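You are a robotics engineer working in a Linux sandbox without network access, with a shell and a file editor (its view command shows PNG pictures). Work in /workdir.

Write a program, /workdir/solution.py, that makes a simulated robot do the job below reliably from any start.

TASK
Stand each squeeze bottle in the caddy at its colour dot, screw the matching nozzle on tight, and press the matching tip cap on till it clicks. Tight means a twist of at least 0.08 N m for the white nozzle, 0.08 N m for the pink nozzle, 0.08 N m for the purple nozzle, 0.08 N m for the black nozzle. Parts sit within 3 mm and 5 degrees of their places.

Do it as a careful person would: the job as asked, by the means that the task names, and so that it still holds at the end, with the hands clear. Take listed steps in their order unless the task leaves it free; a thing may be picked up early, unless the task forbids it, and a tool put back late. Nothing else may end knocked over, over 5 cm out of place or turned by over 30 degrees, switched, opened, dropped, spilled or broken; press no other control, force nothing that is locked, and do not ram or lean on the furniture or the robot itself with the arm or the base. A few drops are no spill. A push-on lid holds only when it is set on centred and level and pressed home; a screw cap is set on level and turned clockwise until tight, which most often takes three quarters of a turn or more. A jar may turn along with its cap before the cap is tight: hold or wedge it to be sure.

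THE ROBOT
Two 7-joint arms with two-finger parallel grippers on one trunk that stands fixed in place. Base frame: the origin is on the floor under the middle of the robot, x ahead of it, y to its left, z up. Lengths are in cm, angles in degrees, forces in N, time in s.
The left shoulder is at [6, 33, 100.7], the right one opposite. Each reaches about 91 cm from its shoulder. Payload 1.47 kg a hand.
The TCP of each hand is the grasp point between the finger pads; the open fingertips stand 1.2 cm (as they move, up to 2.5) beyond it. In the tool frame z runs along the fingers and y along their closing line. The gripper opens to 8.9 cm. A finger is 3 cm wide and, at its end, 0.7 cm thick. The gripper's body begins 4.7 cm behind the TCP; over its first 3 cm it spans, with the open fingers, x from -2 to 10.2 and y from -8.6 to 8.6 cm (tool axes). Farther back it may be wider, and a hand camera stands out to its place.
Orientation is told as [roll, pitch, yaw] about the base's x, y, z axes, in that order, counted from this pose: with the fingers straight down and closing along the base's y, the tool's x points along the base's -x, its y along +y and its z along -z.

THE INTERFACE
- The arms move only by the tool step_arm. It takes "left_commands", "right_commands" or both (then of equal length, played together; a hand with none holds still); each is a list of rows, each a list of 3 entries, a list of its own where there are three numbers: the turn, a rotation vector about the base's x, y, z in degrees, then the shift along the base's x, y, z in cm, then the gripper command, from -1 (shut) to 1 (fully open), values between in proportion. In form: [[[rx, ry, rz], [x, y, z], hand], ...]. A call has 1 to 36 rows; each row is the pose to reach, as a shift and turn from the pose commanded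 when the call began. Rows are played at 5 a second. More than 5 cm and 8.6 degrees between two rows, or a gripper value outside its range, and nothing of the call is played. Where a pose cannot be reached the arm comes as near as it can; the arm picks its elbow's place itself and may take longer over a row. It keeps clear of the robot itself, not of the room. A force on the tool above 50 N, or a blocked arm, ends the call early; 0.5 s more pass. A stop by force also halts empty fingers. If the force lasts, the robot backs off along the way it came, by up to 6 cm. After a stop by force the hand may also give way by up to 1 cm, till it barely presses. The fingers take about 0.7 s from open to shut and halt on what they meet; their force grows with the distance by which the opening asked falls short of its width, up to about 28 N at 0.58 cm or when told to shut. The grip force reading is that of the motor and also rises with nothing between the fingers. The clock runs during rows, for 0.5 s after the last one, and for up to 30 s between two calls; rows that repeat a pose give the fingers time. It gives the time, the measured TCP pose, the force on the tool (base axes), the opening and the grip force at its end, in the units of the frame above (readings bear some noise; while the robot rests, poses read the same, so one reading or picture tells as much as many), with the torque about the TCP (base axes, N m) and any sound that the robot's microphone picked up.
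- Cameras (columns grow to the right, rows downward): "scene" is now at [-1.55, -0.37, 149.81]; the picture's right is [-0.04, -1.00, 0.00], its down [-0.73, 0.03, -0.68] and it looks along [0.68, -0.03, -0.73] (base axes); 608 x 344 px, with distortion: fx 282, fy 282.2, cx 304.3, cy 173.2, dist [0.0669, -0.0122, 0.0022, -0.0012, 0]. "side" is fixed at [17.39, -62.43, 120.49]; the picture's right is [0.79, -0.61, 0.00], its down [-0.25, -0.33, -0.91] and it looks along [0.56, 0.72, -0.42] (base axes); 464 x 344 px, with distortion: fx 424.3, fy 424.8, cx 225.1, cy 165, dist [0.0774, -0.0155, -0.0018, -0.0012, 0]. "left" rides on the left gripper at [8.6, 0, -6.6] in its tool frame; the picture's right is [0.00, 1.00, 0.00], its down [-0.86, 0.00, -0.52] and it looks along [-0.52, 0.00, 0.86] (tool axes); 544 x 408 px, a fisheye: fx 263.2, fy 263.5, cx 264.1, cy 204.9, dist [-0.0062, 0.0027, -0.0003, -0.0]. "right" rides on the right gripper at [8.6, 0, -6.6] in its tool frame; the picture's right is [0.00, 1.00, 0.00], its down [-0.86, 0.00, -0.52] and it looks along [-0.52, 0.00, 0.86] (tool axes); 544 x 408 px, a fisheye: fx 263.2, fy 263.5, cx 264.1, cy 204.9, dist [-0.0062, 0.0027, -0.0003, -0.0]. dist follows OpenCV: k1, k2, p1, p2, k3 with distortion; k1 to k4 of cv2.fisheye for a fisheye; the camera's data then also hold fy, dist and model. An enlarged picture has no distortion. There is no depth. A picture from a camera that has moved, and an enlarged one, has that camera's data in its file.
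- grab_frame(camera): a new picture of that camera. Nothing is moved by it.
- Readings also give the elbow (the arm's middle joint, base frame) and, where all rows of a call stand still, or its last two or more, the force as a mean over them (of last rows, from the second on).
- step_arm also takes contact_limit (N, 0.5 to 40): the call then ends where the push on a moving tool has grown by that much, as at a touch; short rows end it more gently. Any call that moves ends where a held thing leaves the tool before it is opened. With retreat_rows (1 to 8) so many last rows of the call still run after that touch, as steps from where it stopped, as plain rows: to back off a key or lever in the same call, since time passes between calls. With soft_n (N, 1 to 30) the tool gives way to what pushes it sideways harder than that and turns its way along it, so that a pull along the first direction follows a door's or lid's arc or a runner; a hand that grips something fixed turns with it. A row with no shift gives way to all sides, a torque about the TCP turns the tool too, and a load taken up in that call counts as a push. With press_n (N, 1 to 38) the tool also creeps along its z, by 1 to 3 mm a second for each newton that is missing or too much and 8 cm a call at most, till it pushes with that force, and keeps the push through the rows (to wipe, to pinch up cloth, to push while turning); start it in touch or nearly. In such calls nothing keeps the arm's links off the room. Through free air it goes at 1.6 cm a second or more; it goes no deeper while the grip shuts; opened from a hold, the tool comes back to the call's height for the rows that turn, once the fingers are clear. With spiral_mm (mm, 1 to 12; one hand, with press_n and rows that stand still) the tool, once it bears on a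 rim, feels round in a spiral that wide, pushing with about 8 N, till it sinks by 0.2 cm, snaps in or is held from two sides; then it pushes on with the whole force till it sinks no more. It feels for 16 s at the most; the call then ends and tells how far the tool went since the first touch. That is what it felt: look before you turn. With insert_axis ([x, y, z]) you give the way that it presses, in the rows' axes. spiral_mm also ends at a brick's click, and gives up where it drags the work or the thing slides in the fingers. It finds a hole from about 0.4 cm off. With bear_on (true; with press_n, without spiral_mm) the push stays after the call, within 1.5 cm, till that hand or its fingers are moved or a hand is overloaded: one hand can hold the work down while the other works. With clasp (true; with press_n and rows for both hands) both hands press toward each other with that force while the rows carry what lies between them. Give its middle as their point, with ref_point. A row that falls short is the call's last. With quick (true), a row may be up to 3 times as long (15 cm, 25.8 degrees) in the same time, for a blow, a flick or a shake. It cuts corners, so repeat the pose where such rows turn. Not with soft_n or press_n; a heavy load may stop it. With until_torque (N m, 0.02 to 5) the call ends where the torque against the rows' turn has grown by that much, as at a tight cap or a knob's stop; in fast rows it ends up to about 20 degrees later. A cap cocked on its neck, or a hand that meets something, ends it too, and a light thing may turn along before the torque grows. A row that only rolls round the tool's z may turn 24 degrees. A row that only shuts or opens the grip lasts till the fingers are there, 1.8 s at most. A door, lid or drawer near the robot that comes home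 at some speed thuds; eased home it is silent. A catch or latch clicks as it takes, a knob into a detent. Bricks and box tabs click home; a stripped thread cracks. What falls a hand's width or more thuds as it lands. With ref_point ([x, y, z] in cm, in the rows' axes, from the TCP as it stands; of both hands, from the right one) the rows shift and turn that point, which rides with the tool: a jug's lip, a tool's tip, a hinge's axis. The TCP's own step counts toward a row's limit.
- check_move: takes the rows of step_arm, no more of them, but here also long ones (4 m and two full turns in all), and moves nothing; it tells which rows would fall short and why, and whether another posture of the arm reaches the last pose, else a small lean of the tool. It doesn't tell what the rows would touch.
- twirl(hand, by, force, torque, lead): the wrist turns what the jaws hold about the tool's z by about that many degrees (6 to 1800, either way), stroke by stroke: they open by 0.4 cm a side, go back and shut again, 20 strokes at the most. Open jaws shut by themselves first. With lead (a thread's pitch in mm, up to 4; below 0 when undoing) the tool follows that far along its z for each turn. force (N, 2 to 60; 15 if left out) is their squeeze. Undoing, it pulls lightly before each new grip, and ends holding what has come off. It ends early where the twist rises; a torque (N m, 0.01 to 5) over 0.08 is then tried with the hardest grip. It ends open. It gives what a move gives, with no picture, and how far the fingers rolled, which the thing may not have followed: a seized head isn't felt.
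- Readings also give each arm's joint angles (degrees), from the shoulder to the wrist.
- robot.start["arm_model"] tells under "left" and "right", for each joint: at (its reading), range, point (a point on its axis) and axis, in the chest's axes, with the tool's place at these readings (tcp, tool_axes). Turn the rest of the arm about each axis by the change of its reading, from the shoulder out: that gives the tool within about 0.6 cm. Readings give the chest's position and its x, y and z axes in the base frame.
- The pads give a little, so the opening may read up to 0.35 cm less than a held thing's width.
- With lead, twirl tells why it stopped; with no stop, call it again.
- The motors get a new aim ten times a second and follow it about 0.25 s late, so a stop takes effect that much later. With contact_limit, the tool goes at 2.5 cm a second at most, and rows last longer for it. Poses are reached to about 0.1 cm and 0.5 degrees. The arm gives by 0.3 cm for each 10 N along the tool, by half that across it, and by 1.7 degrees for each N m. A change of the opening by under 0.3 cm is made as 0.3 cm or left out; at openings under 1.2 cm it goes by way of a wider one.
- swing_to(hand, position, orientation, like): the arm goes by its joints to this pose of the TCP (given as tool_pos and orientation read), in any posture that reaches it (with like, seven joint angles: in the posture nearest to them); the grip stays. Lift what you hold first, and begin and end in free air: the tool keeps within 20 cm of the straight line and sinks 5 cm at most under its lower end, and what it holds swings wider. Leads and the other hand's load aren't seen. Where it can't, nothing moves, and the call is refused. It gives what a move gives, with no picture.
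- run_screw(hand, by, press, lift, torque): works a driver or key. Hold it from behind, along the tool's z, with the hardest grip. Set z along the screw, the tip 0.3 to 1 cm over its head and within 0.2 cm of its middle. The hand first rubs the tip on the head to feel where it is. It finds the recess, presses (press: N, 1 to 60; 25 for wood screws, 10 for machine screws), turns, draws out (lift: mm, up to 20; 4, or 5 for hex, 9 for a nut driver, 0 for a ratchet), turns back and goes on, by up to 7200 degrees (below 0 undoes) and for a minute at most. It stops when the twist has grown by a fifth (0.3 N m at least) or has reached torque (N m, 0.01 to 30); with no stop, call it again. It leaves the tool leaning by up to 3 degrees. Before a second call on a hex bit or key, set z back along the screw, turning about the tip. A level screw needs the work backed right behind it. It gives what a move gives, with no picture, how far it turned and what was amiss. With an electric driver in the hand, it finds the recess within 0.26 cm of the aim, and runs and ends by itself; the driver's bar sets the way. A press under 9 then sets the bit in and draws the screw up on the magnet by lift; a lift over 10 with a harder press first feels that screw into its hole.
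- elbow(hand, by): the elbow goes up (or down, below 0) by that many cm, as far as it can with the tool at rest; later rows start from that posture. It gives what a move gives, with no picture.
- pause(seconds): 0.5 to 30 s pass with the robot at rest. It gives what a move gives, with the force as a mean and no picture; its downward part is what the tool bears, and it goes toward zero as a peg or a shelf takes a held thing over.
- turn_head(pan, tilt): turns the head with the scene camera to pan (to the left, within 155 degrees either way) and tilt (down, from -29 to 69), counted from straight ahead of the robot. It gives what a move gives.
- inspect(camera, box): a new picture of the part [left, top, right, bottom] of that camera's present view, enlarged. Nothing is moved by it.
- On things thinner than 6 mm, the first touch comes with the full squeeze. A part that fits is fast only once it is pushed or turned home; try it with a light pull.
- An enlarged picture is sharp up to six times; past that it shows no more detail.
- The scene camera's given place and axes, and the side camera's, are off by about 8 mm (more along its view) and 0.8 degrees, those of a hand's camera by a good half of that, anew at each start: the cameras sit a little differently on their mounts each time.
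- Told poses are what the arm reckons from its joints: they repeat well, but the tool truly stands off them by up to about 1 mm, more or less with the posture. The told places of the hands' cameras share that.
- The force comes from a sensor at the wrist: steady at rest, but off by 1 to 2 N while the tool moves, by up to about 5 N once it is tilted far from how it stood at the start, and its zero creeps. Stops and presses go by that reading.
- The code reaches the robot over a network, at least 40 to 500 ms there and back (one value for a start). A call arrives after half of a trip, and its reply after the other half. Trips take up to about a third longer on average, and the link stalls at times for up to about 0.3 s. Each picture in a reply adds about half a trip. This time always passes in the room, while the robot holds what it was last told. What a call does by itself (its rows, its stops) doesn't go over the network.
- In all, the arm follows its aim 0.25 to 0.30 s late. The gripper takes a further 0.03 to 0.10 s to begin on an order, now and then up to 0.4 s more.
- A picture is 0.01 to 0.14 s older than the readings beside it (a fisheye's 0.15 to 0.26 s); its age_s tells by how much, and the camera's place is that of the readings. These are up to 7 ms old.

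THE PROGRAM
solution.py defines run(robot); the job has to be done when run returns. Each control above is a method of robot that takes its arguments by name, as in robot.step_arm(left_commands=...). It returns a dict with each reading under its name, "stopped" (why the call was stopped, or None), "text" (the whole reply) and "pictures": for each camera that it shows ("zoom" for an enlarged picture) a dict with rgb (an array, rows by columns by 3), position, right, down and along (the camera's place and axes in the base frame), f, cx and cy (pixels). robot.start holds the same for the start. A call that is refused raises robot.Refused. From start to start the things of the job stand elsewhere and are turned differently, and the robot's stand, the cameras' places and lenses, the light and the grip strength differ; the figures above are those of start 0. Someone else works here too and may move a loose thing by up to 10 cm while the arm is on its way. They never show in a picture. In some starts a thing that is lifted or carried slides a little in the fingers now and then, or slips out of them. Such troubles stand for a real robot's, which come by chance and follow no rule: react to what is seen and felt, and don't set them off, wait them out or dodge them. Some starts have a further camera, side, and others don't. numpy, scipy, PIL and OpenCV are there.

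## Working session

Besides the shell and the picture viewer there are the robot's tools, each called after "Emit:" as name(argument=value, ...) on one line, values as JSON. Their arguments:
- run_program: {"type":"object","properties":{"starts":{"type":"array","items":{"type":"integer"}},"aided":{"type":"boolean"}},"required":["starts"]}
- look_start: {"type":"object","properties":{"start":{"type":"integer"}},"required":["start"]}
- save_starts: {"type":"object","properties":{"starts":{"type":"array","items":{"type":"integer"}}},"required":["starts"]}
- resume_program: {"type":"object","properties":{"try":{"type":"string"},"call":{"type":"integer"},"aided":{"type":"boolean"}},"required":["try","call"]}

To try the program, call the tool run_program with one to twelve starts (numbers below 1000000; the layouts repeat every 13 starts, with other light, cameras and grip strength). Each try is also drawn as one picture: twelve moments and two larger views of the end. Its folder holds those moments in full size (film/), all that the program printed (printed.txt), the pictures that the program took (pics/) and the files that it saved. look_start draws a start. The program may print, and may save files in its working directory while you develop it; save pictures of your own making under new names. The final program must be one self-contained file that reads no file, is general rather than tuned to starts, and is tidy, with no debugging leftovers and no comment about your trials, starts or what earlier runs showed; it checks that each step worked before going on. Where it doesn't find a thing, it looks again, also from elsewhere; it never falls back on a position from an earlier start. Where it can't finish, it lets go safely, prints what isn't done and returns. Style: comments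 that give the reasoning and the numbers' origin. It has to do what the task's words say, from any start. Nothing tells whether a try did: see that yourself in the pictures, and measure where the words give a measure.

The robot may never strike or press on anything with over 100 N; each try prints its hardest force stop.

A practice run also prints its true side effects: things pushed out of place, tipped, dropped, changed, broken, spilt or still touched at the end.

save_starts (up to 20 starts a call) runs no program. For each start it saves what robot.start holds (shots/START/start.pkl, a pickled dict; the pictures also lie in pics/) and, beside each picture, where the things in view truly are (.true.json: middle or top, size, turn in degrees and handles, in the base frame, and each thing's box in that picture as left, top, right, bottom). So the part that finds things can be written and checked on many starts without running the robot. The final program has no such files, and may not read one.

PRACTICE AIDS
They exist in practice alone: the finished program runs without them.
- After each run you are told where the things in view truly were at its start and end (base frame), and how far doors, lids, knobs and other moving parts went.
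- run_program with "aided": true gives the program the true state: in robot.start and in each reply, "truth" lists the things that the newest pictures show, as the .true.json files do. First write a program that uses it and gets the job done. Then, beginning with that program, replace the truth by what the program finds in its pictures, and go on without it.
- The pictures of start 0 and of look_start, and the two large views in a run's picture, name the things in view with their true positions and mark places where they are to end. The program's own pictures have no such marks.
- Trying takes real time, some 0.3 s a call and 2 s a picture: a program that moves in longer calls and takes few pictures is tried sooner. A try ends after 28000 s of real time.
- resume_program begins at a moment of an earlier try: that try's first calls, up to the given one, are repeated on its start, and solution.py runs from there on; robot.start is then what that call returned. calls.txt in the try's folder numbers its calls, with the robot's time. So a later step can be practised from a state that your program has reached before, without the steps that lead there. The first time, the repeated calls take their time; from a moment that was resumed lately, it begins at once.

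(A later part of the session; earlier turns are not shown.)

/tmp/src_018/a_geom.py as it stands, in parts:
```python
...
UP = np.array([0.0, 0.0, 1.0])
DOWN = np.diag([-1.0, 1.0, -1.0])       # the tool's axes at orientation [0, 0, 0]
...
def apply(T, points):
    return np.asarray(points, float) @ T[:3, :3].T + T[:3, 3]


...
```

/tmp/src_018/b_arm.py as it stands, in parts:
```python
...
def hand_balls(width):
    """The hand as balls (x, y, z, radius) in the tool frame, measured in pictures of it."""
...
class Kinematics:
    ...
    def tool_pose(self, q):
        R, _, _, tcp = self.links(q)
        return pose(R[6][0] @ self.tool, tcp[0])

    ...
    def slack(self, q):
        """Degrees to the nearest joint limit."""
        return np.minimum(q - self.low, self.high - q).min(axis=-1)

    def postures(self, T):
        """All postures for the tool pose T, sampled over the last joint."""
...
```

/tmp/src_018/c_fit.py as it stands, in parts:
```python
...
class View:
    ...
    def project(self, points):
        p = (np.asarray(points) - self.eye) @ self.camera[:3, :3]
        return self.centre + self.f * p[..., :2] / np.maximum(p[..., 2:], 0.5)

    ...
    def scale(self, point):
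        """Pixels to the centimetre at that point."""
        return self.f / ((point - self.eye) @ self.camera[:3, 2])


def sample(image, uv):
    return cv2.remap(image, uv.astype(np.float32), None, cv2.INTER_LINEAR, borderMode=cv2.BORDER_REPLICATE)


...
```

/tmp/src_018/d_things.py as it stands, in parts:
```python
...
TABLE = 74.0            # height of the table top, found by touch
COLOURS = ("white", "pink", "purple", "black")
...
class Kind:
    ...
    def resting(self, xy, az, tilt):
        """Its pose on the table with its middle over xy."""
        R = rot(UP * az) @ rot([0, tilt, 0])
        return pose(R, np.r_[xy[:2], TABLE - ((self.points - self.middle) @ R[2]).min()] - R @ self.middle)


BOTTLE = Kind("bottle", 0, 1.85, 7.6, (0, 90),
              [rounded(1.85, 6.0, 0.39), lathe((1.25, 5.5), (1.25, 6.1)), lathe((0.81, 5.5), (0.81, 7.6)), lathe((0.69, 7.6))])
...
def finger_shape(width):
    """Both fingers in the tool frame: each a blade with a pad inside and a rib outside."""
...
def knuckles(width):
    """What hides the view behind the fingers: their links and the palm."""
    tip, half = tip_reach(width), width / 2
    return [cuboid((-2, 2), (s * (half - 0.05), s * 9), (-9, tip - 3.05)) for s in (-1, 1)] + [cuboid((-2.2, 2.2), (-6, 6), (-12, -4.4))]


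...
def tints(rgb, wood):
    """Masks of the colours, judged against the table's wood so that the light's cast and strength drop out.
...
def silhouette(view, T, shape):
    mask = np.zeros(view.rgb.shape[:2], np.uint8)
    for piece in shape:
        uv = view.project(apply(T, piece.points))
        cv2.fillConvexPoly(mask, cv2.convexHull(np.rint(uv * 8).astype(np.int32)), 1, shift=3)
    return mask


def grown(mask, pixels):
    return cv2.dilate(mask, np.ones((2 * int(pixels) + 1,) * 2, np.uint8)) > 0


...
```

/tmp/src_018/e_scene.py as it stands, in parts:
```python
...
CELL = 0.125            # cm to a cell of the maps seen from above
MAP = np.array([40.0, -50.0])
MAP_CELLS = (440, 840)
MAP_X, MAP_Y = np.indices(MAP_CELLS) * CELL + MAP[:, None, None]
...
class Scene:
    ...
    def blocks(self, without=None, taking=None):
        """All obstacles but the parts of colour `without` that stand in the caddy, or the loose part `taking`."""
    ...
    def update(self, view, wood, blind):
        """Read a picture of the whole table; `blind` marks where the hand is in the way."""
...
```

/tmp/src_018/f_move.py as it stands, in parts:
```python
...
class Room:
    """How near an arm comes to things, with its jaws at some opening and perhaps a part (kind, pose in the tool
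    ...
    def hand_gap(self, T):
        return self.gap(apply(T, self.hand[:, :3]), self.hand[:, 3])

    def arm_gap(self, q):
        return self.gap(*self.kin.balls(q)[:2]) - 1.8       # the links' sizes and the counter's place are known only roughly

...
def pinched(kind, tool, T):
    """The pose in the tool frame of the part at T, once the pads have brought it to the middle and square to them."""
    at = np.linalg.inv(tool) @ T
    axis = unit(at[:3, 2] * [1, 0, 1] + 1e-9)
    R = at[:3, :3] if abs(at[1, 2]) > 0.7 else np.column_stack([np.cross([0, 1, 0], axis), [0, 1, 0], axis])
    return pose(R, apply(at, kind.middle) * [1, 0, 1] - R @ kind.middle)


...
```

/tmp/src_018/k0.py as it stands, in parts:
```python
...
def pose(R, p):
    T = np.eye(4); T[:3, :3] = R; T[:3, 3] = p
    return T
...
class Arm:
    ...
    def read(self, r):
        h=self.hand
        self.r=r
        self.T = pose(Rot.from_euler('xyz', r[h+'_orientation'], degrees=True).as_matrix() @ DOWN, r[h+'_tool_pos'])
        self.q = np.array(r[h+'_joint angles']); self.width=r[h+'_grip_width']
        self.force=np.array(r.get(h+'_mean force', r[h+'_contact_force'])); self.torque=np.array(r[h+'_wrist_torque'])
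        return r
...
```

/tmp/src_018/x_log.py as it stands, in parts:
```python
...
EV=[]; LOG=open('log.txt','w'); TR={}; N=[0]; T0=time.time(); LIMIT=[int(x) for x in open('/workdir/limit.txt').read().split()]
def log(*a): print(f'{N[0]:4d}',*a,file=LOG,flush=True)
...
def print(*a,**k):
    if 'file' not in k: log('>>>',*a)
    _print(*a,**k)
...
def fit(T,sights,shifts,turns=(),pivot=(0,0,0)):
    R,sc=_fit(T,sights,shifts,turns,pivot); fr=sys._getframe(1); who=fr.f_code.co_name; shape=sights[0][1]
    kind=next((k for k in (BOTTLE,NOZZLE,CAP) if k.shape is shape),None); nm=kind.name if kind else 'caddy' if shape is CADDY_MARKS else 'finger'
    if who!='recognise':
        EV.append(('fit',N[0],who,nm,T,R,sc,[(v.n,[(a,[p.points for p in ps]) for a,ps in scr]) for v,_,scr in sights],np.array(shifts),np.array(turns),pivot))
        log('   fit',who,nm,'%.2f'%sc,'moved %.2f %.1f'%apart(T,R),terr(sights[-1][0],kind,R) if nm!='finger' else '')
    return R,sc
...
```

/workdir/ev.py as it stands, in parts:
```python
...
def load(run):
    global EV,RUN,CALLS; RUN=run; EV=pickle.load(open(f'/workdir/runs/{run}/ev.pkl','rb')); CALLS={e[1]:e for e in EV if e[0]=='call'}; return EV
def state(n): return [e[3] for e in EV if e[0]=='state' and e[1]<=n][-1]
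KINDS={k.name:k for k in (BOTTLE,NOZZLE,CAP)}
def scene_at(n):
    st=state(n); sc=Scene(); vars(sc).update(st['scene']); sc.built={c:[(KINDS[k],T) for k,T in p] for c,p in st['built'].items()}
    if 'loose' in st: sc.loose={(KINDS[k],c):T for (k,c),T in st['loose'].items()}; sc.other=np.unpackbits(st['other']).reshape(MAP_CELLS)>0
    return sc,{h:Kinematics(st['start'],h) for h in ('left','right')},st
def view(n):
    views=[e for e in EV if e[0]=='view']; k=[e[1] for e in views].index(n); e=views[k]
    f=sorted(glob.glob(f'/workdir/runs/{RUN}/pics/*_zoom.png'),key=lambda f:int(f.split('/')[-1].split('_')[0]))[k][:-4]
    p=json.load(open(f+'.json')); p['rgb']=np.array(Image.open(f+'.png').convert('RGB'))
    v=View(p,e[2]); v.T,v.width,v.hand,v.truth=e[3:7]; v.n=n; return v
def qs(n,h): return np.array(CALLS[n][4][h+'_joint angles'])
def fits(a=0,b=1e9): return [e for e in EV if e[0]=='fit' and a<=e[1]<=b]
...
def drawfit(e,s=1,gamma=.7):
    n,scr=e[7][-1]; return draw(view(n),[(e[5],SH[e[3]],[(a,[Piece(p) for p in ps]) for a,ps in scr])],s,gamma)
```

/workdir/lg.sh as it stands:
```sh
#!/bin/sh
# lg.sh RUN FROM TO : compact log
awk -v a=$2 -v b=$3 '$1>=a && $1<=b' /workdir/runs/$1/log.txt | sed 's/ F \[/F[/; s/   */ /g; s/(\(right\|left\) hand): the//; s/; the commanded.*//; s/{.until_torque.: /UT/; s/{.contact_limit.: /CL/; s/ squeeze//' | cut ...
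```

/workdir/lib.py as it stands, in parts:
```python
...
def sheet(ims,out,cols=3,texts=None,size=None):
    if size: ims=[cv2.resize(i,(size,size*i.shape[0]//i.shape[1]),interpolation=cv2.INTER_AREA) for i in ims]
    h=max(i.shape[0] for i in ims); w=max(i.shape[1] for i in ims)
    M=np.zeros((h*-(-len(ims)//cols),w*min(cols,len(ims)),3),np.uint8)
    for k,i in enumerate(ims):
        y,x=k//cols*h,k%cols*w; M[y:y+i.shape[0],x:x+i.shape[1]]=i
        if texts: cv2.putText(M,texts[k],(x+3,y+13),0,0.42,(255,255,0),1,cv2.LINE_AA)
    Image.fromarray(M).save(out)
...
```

```bash
cd /workdir && for s in 120 121 123; do echo == $s; grep "rec .*tip cap\|trouble" runs/018_start$s/log.txt | sed 's/   */ /g' | cut -c1-130 | head -42; done
```

```text
== 120
 596 rec 596 tip cap [60.25 23.75 74.66] 0.82 white tip cap err [ 0.18 0.07 -0.01] tilt 90.0/90 yaw -0.8
 597 rec 597 tip cap [57.5 37.25 74.66] 0.91 pink tip cap err [ 0.21 0.05 -0.01] tilt 90.0/90 yaw 0.2
 598 rec 598 tip cap [65.88 4.25 74.66] 0.90 purple tip cap err [ 0.24 0. -0.01] tilt 90.0/90 yaw 0.2
 716 rec 716 tip cap [53.75 42.5 74.66] 0.07 white tip cap err [-26.38 16.33 -9.67] tilt 0.0/0 yaw -33.0
 716 >>> trouble: no black tip cap is in sight
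 725 rec 725 tip cap [ 77.25 -41. 74.66] 0.32 black tip cap err [ 18.39 -44.32 -0.11] tilt 90.0/0 yaw -23.7
 726 rec 726 tip cap [ 79. -39.5 74.66] 0.13 black tip cap err [ 21.15 -42.07 -0.11] tilt 90.0/0 yaw 35.7
 727 rec 727 tip cap [ 73.75 -38.5 74.66] 0.17 black tip cap err [ 14.98 -42.15 0.03] tilt 180.0/0 yaw 7.0
 727 >>> trouble: no black tip cap is in sight
 738 rec 738 tip cap [ 74. -38.5 74.66] 0.33 black tip cap err [ 15.86 -41.86 -0.11] tilt 90.0/0 yaw -43.0
 739 rec 739 tip cap [ 77.62 -41.38 74.66] 0.38 black tip cap err [ 18.65 -44.25 -0.11] tilt 90.0/0 yaw -31.3
 740 rec 740 tip cap [ 72.75 -37.88 74.66] 0.17 black tip cap err [ 14.57 -41.47 -0.11] tilt 90.0/0 yaw -44.4
 741 rec 741 tip cap [ 76.62 -40.38 74.66] 0.38 black tip cap err [ 18.58 -44.24 -0.11] tilt 90.0/0 yaw -30.4
 742 rec 742 tip cap [ 79.25 -39.75 74.66] 0.09 black tip cap err [ 21.4 -42.78 0.03] tilt 0.0/0 yaw 7.0
 743 rec 743 tip cap [ 79.88 -38.5 74.66] 0.11 black tip cap err [ 21.64 -42.03 -0.11] tilt 90.0/0 yaw 32.9
 743 >>> trouble: no black tip cap is in sight
 751 >>> trouble: no black tip cap is in sight
 761 rec 761 tip cap [ 77.38 -41. 74.66] 0.33 black tip cap err [ 18.42 -44.19 -0.11] tilt 90.0/0 yaw -26.4
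 762 rec 762 tip cap [ 79.12 -39.5 74.66] 0.11 black tip cap err [ 21.14 -42.3 -0.11] tilt 90.0/0 yaw 35.5
 763 rec 763 tip cap [ 73.88 -38.38 74.66] 0.16 black tip cap err [ 15.17 -42.24 0.03] tilt 0.0/0 yaw 7.0
 763 >>> trouble: no black tip cap is in sight
 776 rec 776 tip cap [ 74. -38.62 74.66] 0.28 black tip cap err [ 15.82 -42. -0.11] tilt 90.0/0 yaw -43.5
 777 rec 777 tip cap [ 77.5 -41.5 74.66] 0.34 black tip cap err [ 18.55 -44.57 -0.11] tilt 90.0/0 yaw -27.6
 778 rec 778 tip cap [ 79.38 -39.62 74.66] 0.11 black tip cap err [ 21. -42.71 -0.11] tilt 90.0/0 yaw 23.6
 779 rec 779 tip cap [ 72.62 -38.38 74.66] 0.32 black tip cap err [ 14.18 -42.25 0.03] tilt 0.0/0 yaw 7.0
 780 rec 780 tip cap [ 76.5 -40.5 74.66] 0.40 black tip cap err [ 18.47 -44.48 -0.11] tilt 90.0/0 yaw -29.4
 781 rec 781 tip cap [ 78.75 -40.88 74.66] 0.21 black tip cap err [ 19.76 -45.1 -0.11] tilt 90.0/0 yaw -28.7
 781 >>> trouble: no black tip cap is in sight
 789 >>> trouble: no black tip cap is in sight
 798 rec 798 tip cap [ 74. -38.25 74.66] 0.19 black tip cap err [ 15.05 -42.21 -0.11] tilt 90.0/0 yaw 17.3
 799 rec 799 tip cap [ 77.38 -41. 74.66] 0.34 black tip cap err [ 18.4 -44.21 -0.11] tilt 90.0/0 yaw -25.8
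 800 rec 800 tip cap [ 79. -39.75 74.66] 0.11 black tip cap err [ 21.14 -42.41 -0.11] tilt 90.0/0 yaw 34.1
 801 rec 801 tip cap [ 76.25 -40.12 74.66] 0.38 black tip cap err [ 18.08 -44.12 0.03] tilt 180.0/0 yaw 7.0
 801 >>> trouble: no black tip cap is in sight
 810 rec 810 tip cap [ 74.12 -38.62 74.66] 0.28 black tip cap err [ 15.94 -41.93 -0.11] tilt 90.0/0 yaw 38.9
 811 rec 811 tip cap [ 77.62 -41.5 74.66] 0.35 black tip cap err [ 18.67 -44.57 -0.11] tilt 90.0/0 yaw 44.6
 812 rec 812 tip cap [ 72.88 -38. 74.66] 0.22 black tip cap err [ 14.85 -41.92 -0.11] tilt 90.0/0 yaw -11.6
 813 rec 813 tip cap [ 79.25 -39.88 74.66] 0.08 black tip cap err [ 21.48 -42.39 -0.11] tilt 90.0/0 yaw 29.9
 814 rec 814 tip cap [ 76.5 -40.62 74.66] 0.39 black tip cap err [ 18.55 -44.34 -0.11] tilt 90.0/0 yaw -31.9
 815 rec 815 tip cap [ 79.88 -38.62 74.66] 0.13 black tip cap err [ 21.29 -42.39 -0.11] tilt 90.0/0 yaw 33.6
 815 >>> trouble: no black tip cap is in sight
 823 >>> trouble: no black tip cap is in sight
== 121
 192 >>> trouble: no white bottle is in sight
 666 rec 666 tip cap [70.75 -1.38 74.66] 0.73 white tip cap err [ 0.4 -0.01 0.03] tilt 0.0/0 yaw -21.0
 698 >>> trouble: no pink or purple or black tip cap is in sight
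 705 rec 705 tip cap [ 65.62 -25.5 74.66] 0.51 black tip cap err [ 5.26 -14.19 -0.01] tilt 90.0/90 yaw -24.5
 706 rec 706 tip cap [ 70.12 -25.5 74.66] 0.52 black tip cap err [ 9.39 -14.21 -0.01] tilt 90.0/90 yaw -27.4
 707 rec 707 tip cap [ 67. -25.25 74.66] 0.42 black tip cap err [ 6.71 -14.19 -0.01] tilt 90.0/90 yaw -27.5
 708 rec 708 tip cap [ 65.25 -32.38 74.66] 0.46 black tip cap err [ 5. -20.16 -0.01] tilt 90.0/90 yaw -27.2
 709 rec 709 tip cap [ 70.5 -40.12 74.66] 0.49 black tip cap err [ 9.75 -27.94 -0.01] tilt 90.0/90 yaw -25.3
 710 rec 710 tip cap [ 65.5 -26.88 74.66] 0.50 black tip cap err [ 5.01 -14.74 -0.01] tilt 90.0/90 yaw -24.5
 711 rec 711 tip cap [ 70.38 -26.88 74.66] 0.51 black tip cap err [ 9.73 -14.72 -0.01] tilt 90.0/90 yaw -21.5
 714 >>> trouble: no pink or purple or black tip cap is in sight
 723 rec 723 tip cap [60.5 9.75 74.66] 0.92 pink tip cap err [ 0.32 -0.05 -0.01] tilt 90.0/90 yaw 0.5
 724 rec 724 tip cap [66.5 -0.38 74.66] 0.90 purple tip cap err [ 0.38 -0.1 -0.01] tilt 90.0/90 yaw -0.0
 799 >>> trouble: no black tip cap is in sight
 807 >>> trouble: no black tip cap is in sight
 816 >>> trouble: no black tip cap is in sight
 829 rec 829 tip cap [ 61. -11.75 74.66] 0.83 black tip cap err [ 0.39 -0.12 -0.01] tilt 90.0/90 yaw 0.5
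== 123
 550 rec 550 tip cap [57.62 -7.88 74.66] 0.74 white tip cap err [ 0.23 0.05 -0.01] tilt 90.0/90 yaw 0.7
 551 rec 551 tip cap [60.5 3. 74.66] 0.91 pink tip cap err [ 0.22 0.07 -0.01] tilt 90.0/90 yaw 0.5
 552 rec 552 tip cap [ 51.5 -17. 74.66] 0.88 purple tip cap err [ 0.21 0.07 -0.01] tilt 90.0/90 yaw -0.2
 553 rec 553 tip cap [58.38 22.62 74.66] 0.06 pink tip cap err [-1.1 20.22 0.12] tilt 0.0/90 yaw 8.0
 554 rec 554 tip cap [54.25 0.12 74.66] 0.84 black tip cap err [ 0.2 0.08 -0.01] tilt 90.0/90 yaw 0.0
 592 rec 592 tip cap [57.62 22.62 74.66] 0.07 pink tip cap err [-1.85 20.22 0.12] tilt 0.0/90 yaw 8.0
 593 rec 593 tip cap [54.25 0.12 74.66] 0.85 black tip cap err [ 0.18 0.07 -0.01] tilt 90.0/90 yaw -0.1
 605 >>> trouble: the jaws shut to 0.00 cm, which is not a tip cap's width
 615 >>> trouble: no pink or purple or black tip cap is in sight
 624 rec 624 tip cap [ 51.5 -16.88 74.66] 0.87 purple tip cap err [ 0.23 0.11 -0.01] tilt 90.0/90 yaw -0.2
 661 rec 661 tip cap [66.62 22.75 74.66] 0.04 white tip cap err [-11.12 16.56 -9.81] tilt 90.0/0 yaw -28.9
 661 >>> trouble: no pink or black tip cap is in sight
 670 rec 670 tip cap [57.62 -3.5 74.66] 0.91 pink tip cap err [0.2 0.11 0.09] tilt 90.0/90 yaw 0.3
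 671 rec 671 tip cap [57.12 22.62 74.66] 0.06 black tip cap err [ 3.85 23.14 0.12] tilt 0.0/90 yaw -24.0
 672 rec 672 tip cap [58.62 22.62 74.66] 0.06 black tip cap err [ 5.37 23.16 0.12] tilt 0.0/90 yaw -24.0
 673 rec 673 tip cap [54.25 0.25 74.66] 0.85 black tip cap err [ 0.18 0.1 -0.01] tilt 90.0/90 yaw 0.1
 711 rec 711 tip cap [58.12 22.5 74.66] 0.07 black tip cap err [ 4.86 23.09 0.12] tilt 0.0/90 yaw -24.0
 712 rec 712 tip cap [59.5 22.62 74.66] 0.06 black tip cap err [ 6.19 23.12 0.12] tilt 0.0/90 yaw -24.0
 713 rec 713 tip cap [54.12 0.12 74.66] 0.85 black tip cap err [ 0.17 0.06 -0.01] tilt 90.0/90 yaw 0.0
```

```bash
cd /workdir && cat >> ev.py <<'EOF'

def surveys(): 
    return [e[1] for e in EV if e[0]=='view' and CALLS[e[1]][3]['box'][2]-CALLS[e[1]][3]['box'][0]>330]
def redo(n):
    """scene just after the survey picture of call n"""
    sc,kins,st=scene_at(n); v=view(n); y=8 if sc.left is None else sc.left-26
    wood=np.median(sample(v.smooth,v.project([(x,y+a,TABLE) for x in range(54,73) for a in range(-12,13)])[None])[0],axis=0)
    sc.update(v,wood,grown(silhouette(v,v.T,finger_shape(v.width)+knuckles(v.width)),3)); return sc,v,wood
def above(sc,v):
    im=(255*(from_above_rgb(v)/255)**.8).astype(np.uint8).copy()
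    for b in sc.litter:
        box=cv2.boxPoints(((b[0],b[1]),(2*b[3],2*b[4]),b[2])); cv2.polylines(im,[((box-MAP)/CELL)[:,::-1].round().astype(np.int32)],True,(255,0,0) if b[6]>78 else (0,160,0))
    for (k,c),T in sc.loose.items(): cv2.circle(im,tuple(((apply(T,k.middle)[:2]-MAP)/CELL)[::-1].round().astype(int).tolist()),3,(0,0,255),-1)
    return im[::-1,::-1]
def from_above_rgb(v): return sample(v.rgb,v.project(np.dstack([MAP_X,MAP_Y,np.full(MAP_CELLS,TABLE)])))
def maskim(sc,v):
    im=np.zeros_like(v.rgb,np.uint8); im[sc.foreign]=(90,90,0)
    for c,col in zip(COLOURS,((255,255,255),(255,80,160),(150,60,255),(0,140,255))): im[sc.masks[c]]=col
    return im
EOF
cat > /tmp/d.py <<'EOF'
exec(open('/workdir/ev.py').read())
ims=[]
for run,n in (('018_start120',716),('018_start121',698),('018_start114',40)):
    load(run); n=max(s for s in surveys() if s<=n); sc,v,wood=redo(n); print(run,n,v.rgb.shape,wood,sc.front,sc.left)
    ims+=[v.rgb.astype(np.uint8),maskim(sc,v),above(sc,v)]
sheet(ims,'v/m.png',3,size=560)
EOF
OMP_NUM_THREADS=1 python /tmp/d.py
```

```text
018_start120 715 (544, 544, 3) [189.81 166.24 132.04] 48.125 42.875
018_start121 698 (544, 544, 3) [207.48 175.05 128.9 ] 52.875 27.5
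018_start114 31 (544, 544, 3) [205.49 177.36 139.49] 48.0 32.625
```

View /workdir/v/m.png

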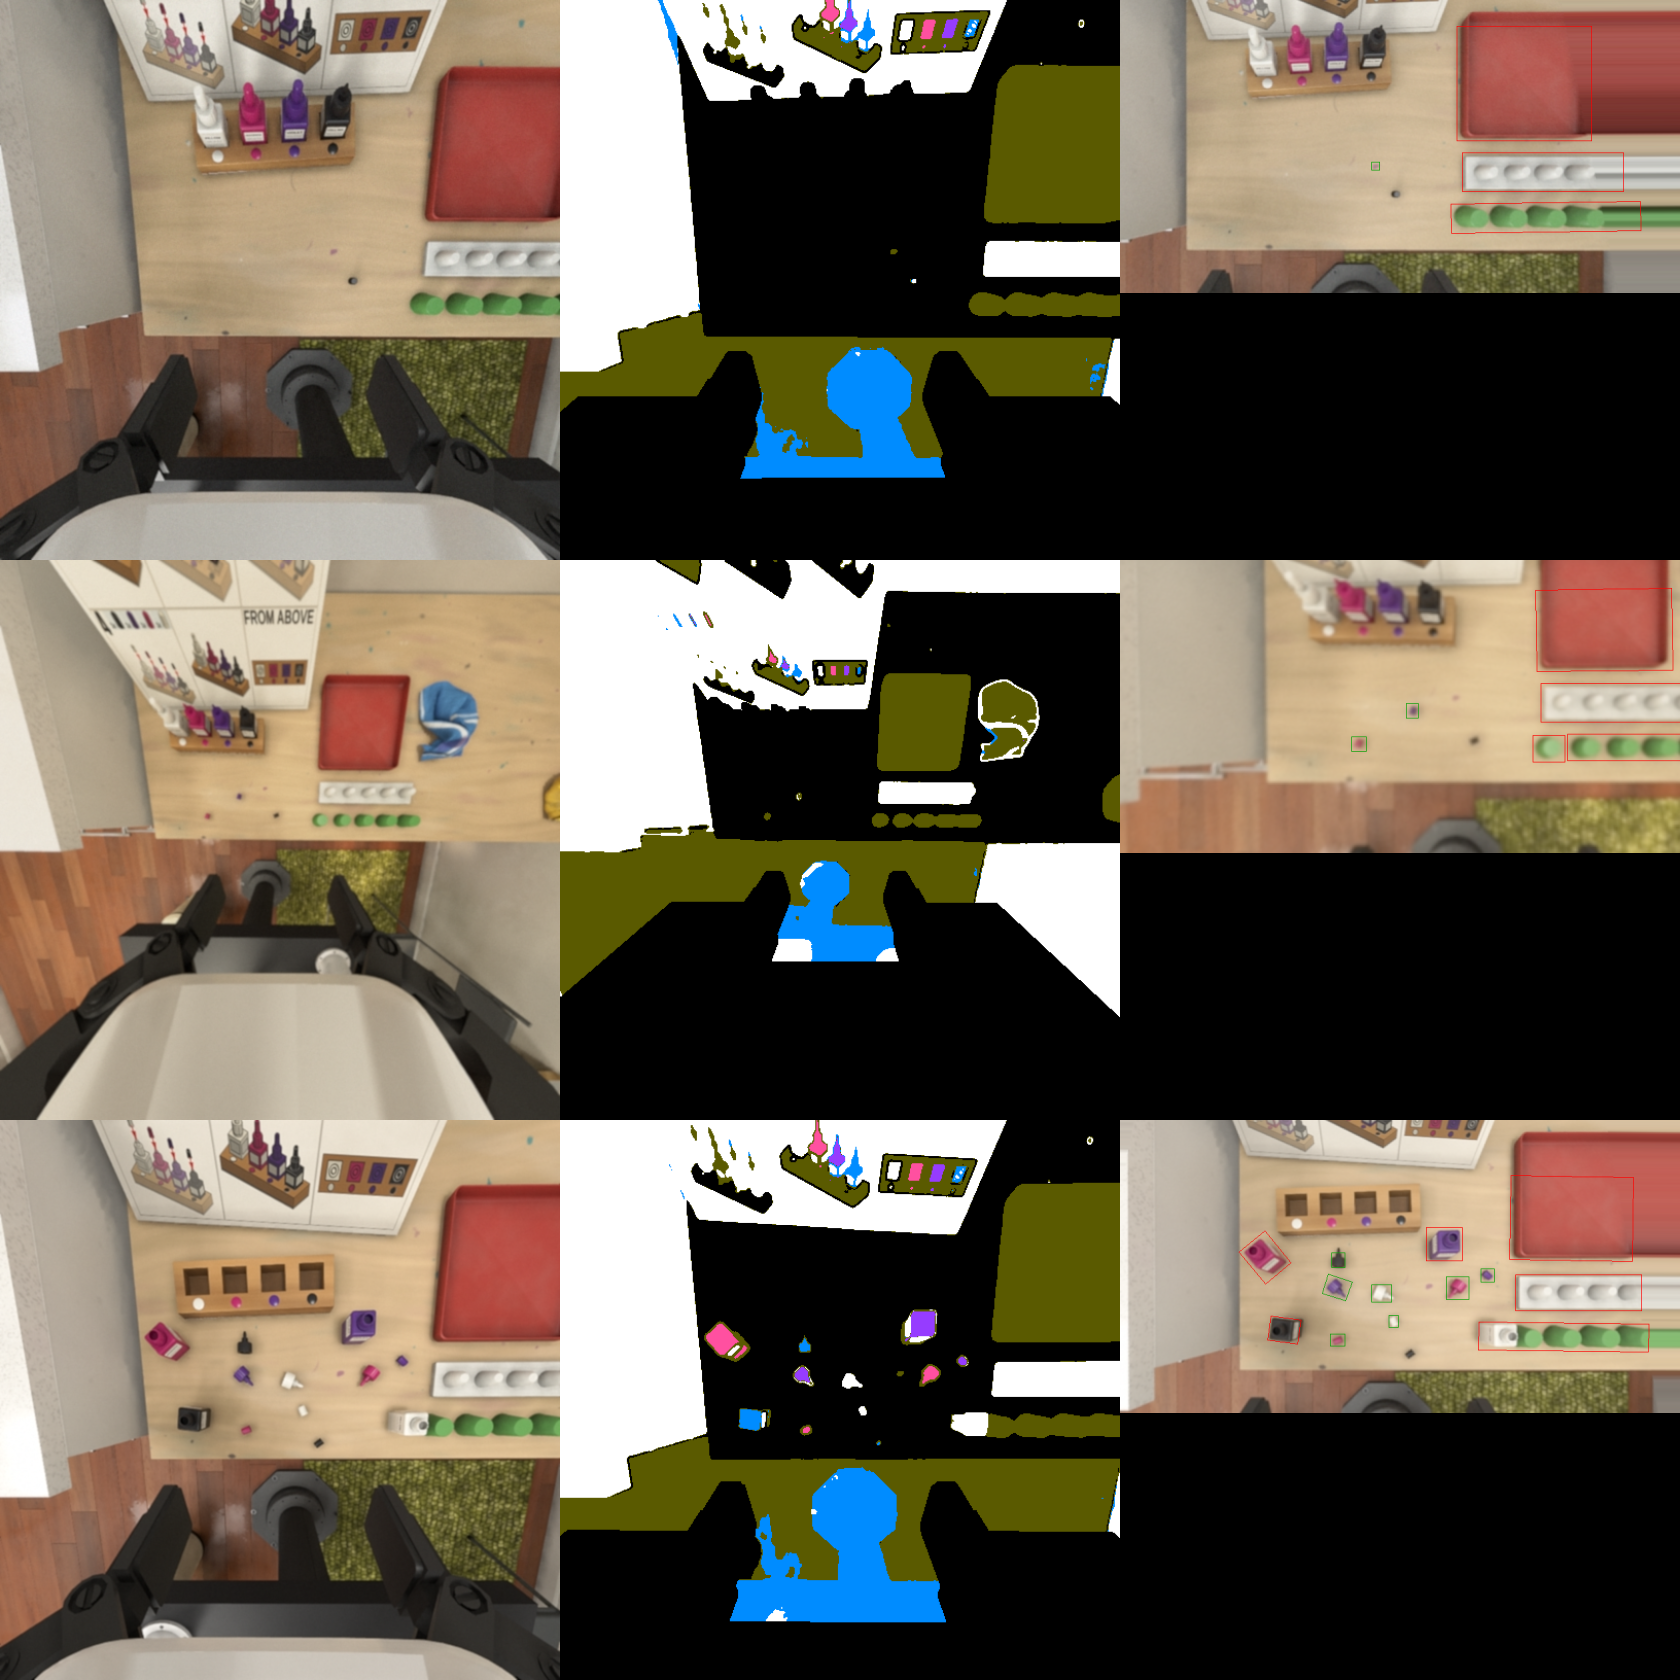

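```bash
cd /workdir && cat > /tmp/d.py <<'EOF'
exec(open('/workdir/ev.py').read())
ims=[];tx=[]
def add(v,p,r,wood,t):
    u,w=v.project(p).round().astype(int); k=int(r*v.scale(np.array(p))); c=v.rgb[max(0,w-k):w+k,max(0,u-k):u+k]
    ims.append(cv2.resize((255*(c/255)**.8).astype(np.uint8),(200,200),interpolation=cv2.INTER_NEAREST))
    k=max(1,int(.4*v.scale(np.array(p)))); L=np.log((v.smooth[w-k:w+k+1,u-k:u+k+1]+8)/(wood+8)).reshape(-1,3); m=np.median(L,0); tx.append(f'{t} {m[1]:.2f} {m[0]-m[1]:.2f} {m[2]-m[1]:.2f}')
load('018_start120'); 
for n in (715,724,737):
    n=max(s for s in surveys() if s<=n); sc,v,wood=redo(n); add(v,[58.5,3.4,75],2,wood,'120s')
for run in sorted(glob.glob('runs/018*'))+['runs/017_start108']:
    load(run[5:]); seen=set()
    for e in EV:
        if e[0]=='rec' and e[4]>.6 and e[2]!='bottle':
            v=view(e[1]); mid=apply(e[5],KINDS[e[2]].middle); t=min(v.truth,key=lambda t:math.dist(t['centre'],mid))
            if 'black' in t['name'] and t['name'] not in seen:
                seen.add(t['name']); w0=state(e[1])['wood']; m=tints(v.smooth,w0)['wood']; add(v,mid,2,np.median(v.smooth[m],0),run[-3:])
v=view(644); e=fits(644,644)[0]; w0=state(644)['wood']; m=tints(v.smooth,w0)['wood']; print(m.mean()); add(v,apply(e[5],UP*.7),2,np.median(v.smooth[m],0) if m.mean()>.15 else w0,'108c')
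sheet(ims,'v/m.png',7,tx)
EOF
OMP_NUM_THREADS=1 python /tmp/d.py
```

```text
0.10616484645328719
```

View /workdir/v/m.png

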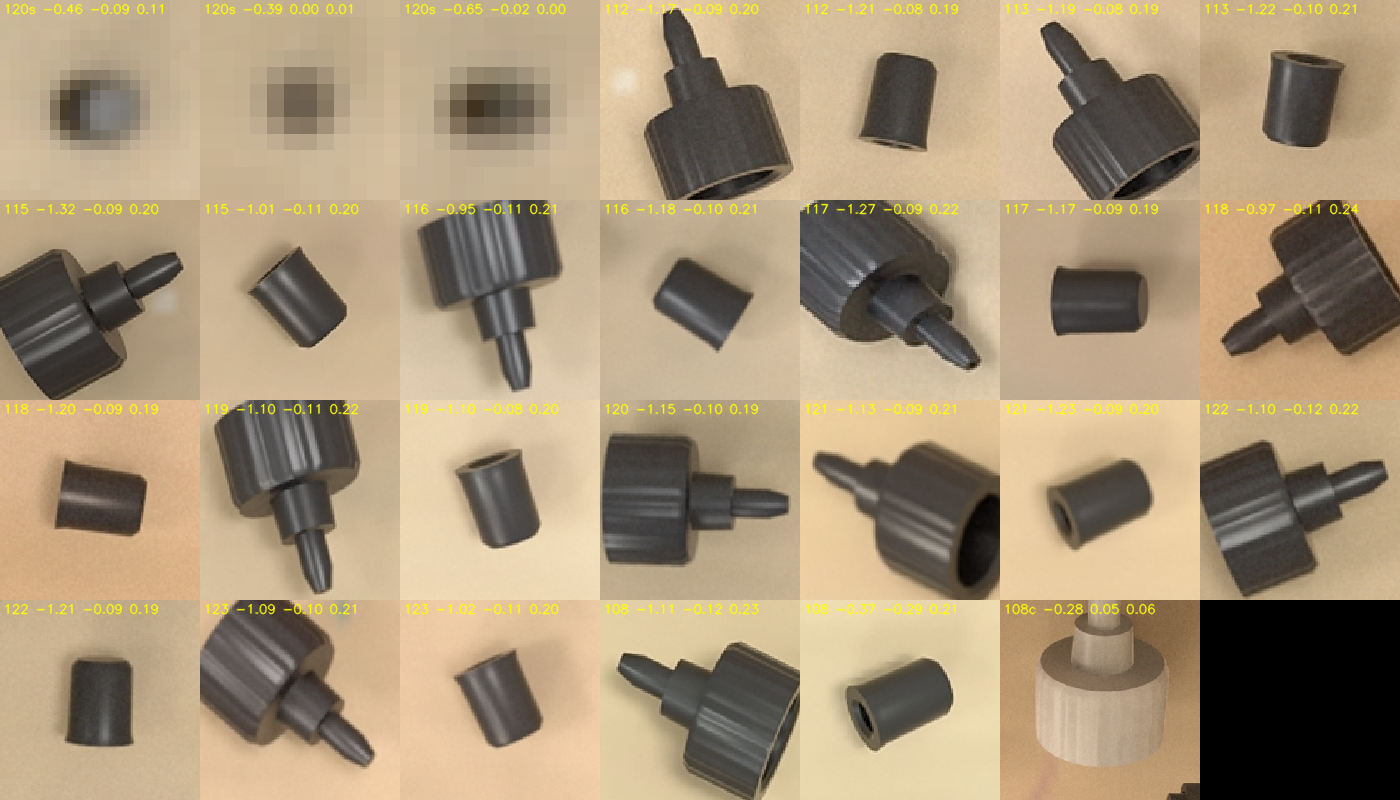

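```bash
cd /workdir && ./lg.sh 018_start114 75 110 150 | grep -v "fit\| rec " | head -40; for s in 116 118 119 123; do echo "== $s"; grep -B5 "trouble: the \(fingers\|jaws\|purple nozzle is\|bottle is\|pink nozzle is\)" runs/018_start$s/log.txt | sed 's/ F \[/F[/; s/   */ /g; s/(\(right\|left\) hand): the//; s/; the commanded.*//' | cut -c1-150; done
```

```text
 89 == pick bottle black right
 90 109s st r 1 [ 53.51 6.65 106.68] w 5.08F[-0.02 0.26 0.17] Mz -0.03 
 91 111s sw r 0 [54.8 17.17 93. ] w 5.08F[-0.1 0.1 0.4] Mz -0.01 dq 2 
 92 112s sw r 0 [55.52 22.4 86.27] w 5.08F[0.2 0.3 0.6] Mz -0.02 dq 3 
 93 113s st r 3 [55.48 22.43 86.26] w 5.08F[0.07 0.15 0.67] Mz -0.01 
 95 115s st r 3 [55.38 22.43 86.23] w 5.08F[0.08 0.07 0.48] Mz 0.0 
 96 119s st r 17 [55.4 22.35 80.23] w 5.08F[0.1 0.03 0.52] Mz 0.0 CL3.5} 
 97 120s st r 1 [55.41 22.38 80.26] w 3.67F[ 0.06 -0.15 0.68] Mz 0.0 
 98 122s st r 4 [55.39 22.36 83.26] w 3.67F[-0.04 0.22 -0.27] Mz -0.01 
 98 == place bottle black
 98 >>> trouble: the right arm finds no clear way
 98 == put_down bottle
 98 >>> trouble: the right arm finds no clear way
 98 == put_down bottle
 98 >>> trouble: the right arm finds no clear way
 98 == put_down bottle
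 98 >>> trouble: the right arm finds no clear way
 98 == put_down bottle
 98 >>> trouble: the right arm finds no clear way
 98 == put_down bottle
 98 >>> trouble: the right arm finds no clear way
 98 == put_down bottle
 98 >>> trouble: the right arm finds no clear way
 98 == put_down bottle
 98 >>> trouble: the right arm finds no clear way
 98 == put_down bottle
 98 >>> trouble: the right arm finds no clear way
 98 == put_down bottle
 98 >>> trouble: the right arm finds no clear way
 98 == put_down bottle
 98 >>> trouble: the right arm finds no clear way
 98 == put_down bottle
 98 >>> trouble: the right arm finds no clear way
 98 == put_down bottle
 98 >>> trouble: the right arm finds no clear way
 99 154s st r 21 [55.43 22.43 80.26] w 3.67F[ 0.4 -0.1 0.6] Mz -0.01 CL3.5} ["stopped in row 9  force on the tool changed by as much as was asked
 100 155s st r 1 [55.44 22.42 80.27] w 4.51F[ 0.28 -0.01 0.45] Mz 0.02 
 101 157s st r 4 [55.4 22.31 83.3 ] w 4.51F[0.06 0.07 0.69] Mz -0.03 
 101 == park
 102 164s sw r 0 [ 62.39 -9.8 111.54] w 4.51F[0.1 0.3 1. ] Mz -0.04 dq 1 
== 116
 67 99s st r 18 [57.71 11.27 80.31] w 5.08F[0.06 0.35 0.33] Mz -0.05 {'contact_limit': 3.5} 
 68 100s st r 1 [57.71 11.29 80.33] w 3.72F[0.13 0.46 0.35] Mz -0.06 
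 69 102s st r 5 [57.7 11.17 83.3 ] w 3.72F[ 0.01 0.41 -0.59] Mz -0.06 
 69 == place bottle black
 70 104s sw r 0 [68.01 1.35 88.42] w 0.0F[ 0.5 -0.2 0.2] Mz -0.03 dq 2 ['stopped  held thing left the tool
 70 >>> trouble: the bottle is no longer between the fingers
--
 136 202s st l 18 [ 73.79 -10.49 80.22] w 5.08F[-0.17 0.47 -0.27] Mz -0.06 {'contact_limit': 3.5} 
 137 204s st l 1 [ 73.78 -10.5 80.24] w 3.72F[-0.35 0.54 -0.15] Mz -0.06 
 138 205s st l 5 [ 73.81 -10.47 83.46] w 1.79F[-0.12 0.39 0.15] Mz -0.03 ['stopped in row 5  held thing left the tool
 139 207s st l 1 [ 73.81 -10.47 83.45] w 5.08F[-0.26 0.36 -0.21] Mz -0.05 
 140 208s st l 4 [ 73.83 -10.5 86.25] w 5.08F[-0.32 0.38 0.04] Mz -0.05 
 140 >>> trouble: the bottle is no longer between the fingers
--
 301 496s st l 1 [78.05 2.81 84.21] w 2.52F[-0.3 -0.9 0.2] Mz 0.03 
 302 497s st l 1 [78.03 2.8 84.22] w 2.52F[-0.8 -0.6 0.1] Mz 0.13 
 303 498s st l 1 [78. 2.8 84.2] w 3.31F[-0.7 0.09 0.1 ] Mz -0.09 
 304 500s st l 6 [77.99 2.87 90.25] w 3.31F[-0.8 0.33 0.29] Mz -0.09 
 305 fit screw nozzle 0.40 moved 0.39 0.0 purple nozzle err [0.08 0.05 0.41] tilt 0.0/0 yaw -3.3
 305 >>> trouble: the purple nozzle is not seen right down on its bottle
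--
 343 fit <genexpr> nozzle 0.40 moved 0.28 12.0 pink nozzle err [ 0.17 -0.08 -0.01] tilt 90.0/90 yaw -1.7
 344 552s st l 3 [58.24 -2.28 82.86] w 3.96F[-0.66 -0.17 -0.04] Mz 0.03 
 345 556s st l 18 [58.29 -2.31 76.82] w 3.93F[-0.72 0.01 0.66] Mz 0.02 {'contact_limit': 3.5} ["stopped in row 18  force on the tool changed by as muc
 346 557s st l 1 [58.29 -2.31 76.84] w 3.93F[-0.45 -0.1 0.07] Mz 0.02 
 347 559s st l 7 [58.24 -2.24 82.84] w 3.96F[-0.71 -0.01 0.34] Mz 0.02 
 347 >>> trouble: the fingers touched something on their way down to the pink nozzle
--
 468 fit <genexpr> nozzle 0.47 moved 0.25 13.7 white nozzle err [-0.01 -0.09 -0.01] tilt 90.0/90 yaw -0.8
 469 786s st l 3 [60.82 -6.87 82.84] w 3.96F[-0.38 0.03 -0.19] Mz 0.03 
 470 789s st l 17 [60.86 -6.92 77.98] w 3.96F[-0.7 -0.1 0.2] Mz 0.04 {'contact_limit': 3.5} ["stopped in row 14  force on the tool changed by as much 
 471 790s st l 1 [60.85 -6.91 77.99] w 3.96F[-0.65 -0.03 0.16] Mz 0.03 
 472 792s st l 6 [60.81 -6.88 82.87] w 3.96F[-0.58 0.06 -0.33] Mz 0.03 
 472 >>> trouble: the fingers touched something on their way down to the white nozzle
--
 490 fit <genexpr> nozzle 0.46 moved 0.24 13.6 white nozzle err [-0.02 -0.09 -0.01] tilt 90.0/90 yaw -0.8
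 491 816s st l 3 [60.87 -6.91 82.85] w 3.93F[-0.43 -0.04 -0.28] Mz 0.02 
 492 820s st l 18 [60.88 -6.95 77.99] w 3.93F[-0.6 0.2 0.4] Mz 0.02 {'contact_limit': 3.5} ["stopped in row 15  force on the tool changed by as much a
 493 821s st l 1 [60.87 -6.94 77.99] w 3.93F[-0.57 0.1 0.27] Mz 0.02 
 494 823s st l 6 [60.8 -6.87 82.91] w 3.93F[-0.41 -0.13 -0.15] Mz 0.03 
 494 >>> trouble: the fingers touched something on their way down to the white nozzle
== 118
 349 472s sw l 0 [59.43 2.02 82.81] w 3.92F[-0.7 0.2 -0.7] Mz 0.0 dq 1 
 350 473s st l 3 [59.45 2.04 82.84] w 3.92F[-0.56 0.2 -0.6 ] Mz 0.0 
 351 fit <genexpr> nozzle 0.03 moved 0.12 0.2 pink nozzle err [ 4.75 -2.92 -0.01] tilt 90.0/90 yaw -19.3
 351 fit <genexpr> nozzle 0.03 moved 0.12 1.7 pink nozzle err [ 4.87 -2.95 -0.01] tilt 90.0/90 yaw -3.3
 351 fit <genexpr> nozzle 0.03 moved 0.09 0.7 pink nozzle err [ 4.91 -2.78 -0.01] tilt 90.0/90 yaw -32.3
 351 >>> trouble: the pink nozzle is not where it was
--
 457 fit <genexpr> nozzle 0.57 moved 0.75 13.7 purple nozzle err [-0.16 -0.08 -0.01] tilt 90.0/90 yaw -0.7
 458 649s st l 3 [66.08 18.15 82.77] w 3.92F[-0.83 0.34 -0.82] Mz -0.01 
 459 653s st l 17 [66. 18.17 76.77] w 3.92F[-0.81 0.55 -0.25] Mz -0.01 {'contact_limit': 3.5} ["stopped in row 17  force on the tool changed by as muc
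 460 654s st l 1 [66. 18.17 76.77] w 3.92F[-0.81 0.3 -0.73] Mz -0.01 
 461 656s st l 7 [66.08 18.08 82.86] w 3.92F[-0.82 0.36 -0.73] Mz -0.01 
 461 >>> trouble: the fingers touched something on their way down to the purple nozzle
== 119
 716 1163s st l 18 [56.49 20.76 76.63] w 2.67F[ 0. -0.25 -0.52] Mz 0.01 {'contact_limit': 3.5} 
 717 1164s st l 1 [56.49 20.76 76.63] w 0.0F[-0.03 -0.21 -0.48] Mz 0.01 
 718 1165s st l 1 [56.48 20.76 76.63] w 2.67F[ 0. -0.22 -0.48] Mz 0.02 
 719 1166s st l 1 [56.48 20.76 76.63] w 2.67F[ 0. -0.22 -0.48] Mz 0.02 
 720 1168s st l 7 [56.46 20.77 82.64] w 2.67F[-0.16 -0.32 -0.59] Mz 0.02 
 720 >>> trouble: the jaws shut to 0.00 cm, which is not a tip cap's width
== 123
 601 1166s st r 18 [60.07 2.54 76.67] w 2.67F[-0.03 0.35 0.56] Mz 0.0 {'contact_limit': 3.5} 
 602 1167s st r 1 [60.08 2.54 76.67] w 0.0F[-0.08 0.33 0.58] Mz 0.0 
 603 1169s st r 1 [60.08 2.54 76.68] w 2.67F[-0.08 0.33 0.59] Mz 0.0 
 604 1170s st r 1 [60.08 2.54 76.68] w 2.67F[-0.1 0.33 0.56] Mz 0.0 
 605 1172s st r 6 [60.19 2.57 82.67] w 2.67F[-0.33 0.15 0.74] Mz 0.0 
 605 >>> trouble: the jaws shut to 0.00 cm, which is not a tip cap's width
```

```bash
cd /workdir && sed -i "s/who=fr.f_code.co_name;/who=fr.f_code.co_name.replace('<genexpr>','close_look');/" src/x_log.py && cat > /tmp/d.py <<'EOF'
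exec(open('/workdir/ev.py').read())
ims=[];tx=[]
for run,n in (('018_start116',343),('018_start116',468),('018_start116',305),('018_start118',457)):
    load(run); e=max(fits(n,n),key=lambda e:e[6]); ims.append(drawfit(e)); tx.append(f'{run} {n} {e[6]:.2f}')
    if n!=305:
        m=n+2; r=CALLS[m][4]; T=pose(Rotation.from_euler('xyz',r['left_orientation'],degrees=True).as_matrix()@DOWN,r['left_tool_pos']); print(T[:3,:3].round(2).tolist(),r['left_grip_width'])
        hb=hand_balls(r['left_grip_width']); c=apply(T,hb[:,:3]); print('lowest',(c[:,2]-hb[:,3]).min())
        tr={t['name']:t for e2 in EV if e2[0]=='view' and e2[1]<=n for t in e2[6] or []}
        for nm,t in tr.items():
            d=np.linalg.norm(c-t['centre'],axis=1)-hb[:,3]
            if d.min()<3: print('  ',nm,t['centre'],t['tilt'],t['yaw'],d.min().round(2),hb[d.argmin()])
        sc,_,_=scene_at(n); print([np.round(b,1).tolist() for b in sc.litter])
sheet(ims,'v/m.png',4,tx,size=380)
load('018_start114'); sc,kins,st=scene_at(98); q=qs(98,'right'); del sc.loose[BOTTLE,'black']; T=kins['right'].tool_pose(q)
room=Room(kins['right'],sc.blocks(),3.67,(BOTTLE,pinched(BOTTLE,T,BOTTLE.resting([55.9,22.4],-7,0))))
print(q,room.arm_gap(q),room.hand_gap(T),kins['right'].slack(q),len(kins['right'].postures(T)),np.abs(kins['right'].postures(T)-q).max(1).min(),T[:3,2])
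print([np.round(b,1).tolist() for b in sc.litter])
EOF
OMP_NUM_THREADS=1 python /tmp/d.py
```

```text
[[-0.28, 0.96, 0.06], [0.94, 0.29, -0.2], [-0.21, 0.0, -0.98]] 3.93
lowest 74.20671367617906
   white nozzle [60.8, -6.5, 75.3] 90 12.0 2.98 [-1.2   2.31  2.05  0.36]
   pink nozzle [58.1, -2.0, 75.3] 90 -73.0 1.98 [ 1.2  -2.31  0.91  0.36]
[[76.7, -36.7, 90.0, 13.1, 8.1, 1.0, 78.7], [62.6, -37.4, 90.0, 12.9, 3.4, 1.0, 78.7], [58.6, -7.5, 90.0, 1.2, 0.9, 0.4, 75.7], [54.4, -10.4, 90.0, 1.4, 1.2, 0.6, 75.7], [54.2, -36.4, 90.0, 13.9, 2.6, 1.0, 78.7], [51.9, 10.6, 90.0, 1.3, 1.2, 0.6, 75.7]]
[[-0.2, 0.98, 0.04], [0.96, 0.2, -0.2], [-0.2, -0.0, -0.98]] 3.96
lowest 75.37235602385573
   white nozzle [60.8, -6.5, 75.3] 90 12.0 2.01 [1.2  2.33 2.05 0.36]
   white tip cap [58.6, -7.3, 74.6] 90 142.0 0.96 [ 1.2  -2.33  2.05  0.36]
[[76.6, -35.6, 89.3, 12.7, 8.1, 1.0, 78.7], [62.6, -37.1, 90.0, 13.2, 3.7, 1.0, 78.7], [54.5, -9.9, 90.0, 1.2, 1.2, 0.6, 75.7], [54.2, -25.4, 90.0, 3.1, 2.6, 1.0, 78.7], [54.2, -32.3, 90.0, 3.4, 2.6, 1.0, 78.7], [54.2, -42.9, 90.0, 7.4, 2.6, 1.0, 78.7], [51.9, 11.1, 90.0, 1.4, 1.2, 0.6, 77.6]]
[[0.86, -0.47, -0.19], [-0.46, -0.88, 0.1], [-0.21, -0.0, -0.98]] 3.92
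lowest 74.1439500886552
   pink nozzle [79.8, 13.1, 83.0] 0 10.0 2.04 [ 9.2  0.  -7.5  2.5]
   purple nozzle [66.4, 18.1, 75.3] 90 153.0 1.93 [ 1.2  -2.31  0.91  0.36]
[[79.1, -45.5, 90.0, 4.8, 8.1, 1.0, 78.7], [77.7, -26.6, 90.0, 13.2, 9.4, 1.0, 78.7], [62.5, -30.5, 90.0, 15.9, 3.3, 1.0, 78.7], [60.0, 7.6, 90.0, 1.4, 1.3, 0.6, 77.6], [59.3, 28.7, 90.0, 1.0, 0.8, 0.3, 75.7], [54.8, -2.6, 90.0, 1.3, 1.4, 0.6, 77.6], [54.2, -30.9, 90.0, 18.8, 2.6, 1.0, 78.7]]
[ 45.2  55.5  21.8  70.  -77.5  60.3 107.2] [2.51] -0.6098901367187501 62.5 29 16.00938682253452 [ 0.74 -0.1  -0.67]
[[76.5, -30.3, 90.0, 12.0, 7.9, 1.0, 81.6], [68.6, 14.1, 90.0, 1.4, 1.4, 0.7, 77.6], [65.8, -14.0, 49.4, 1.4, 1.1, 0.5, 75.7], [63.4, 14.5, 90.0, 2.1, 2.1, 1.0, 77.6], [63.3, -8.0, 45.0, 1.9, 2.5, 1.0, 77.6], [62.4, 5.8, 90.0, 2.1, 1.6, 0.8, 77.6], [62.5, -31.7, 0.4, 3.5, 12.4, 1.0, 81.6], [57.1, 3.7, 90.0, 1.0, 1.1, 0.4, 75.7], [53.6, 14.1, 90.0, 1.3, 1.2, 0.6, 75.7], [54.3, -28.9, 89.3, 16.6, 2.7, 1.0, 81.6]]
```

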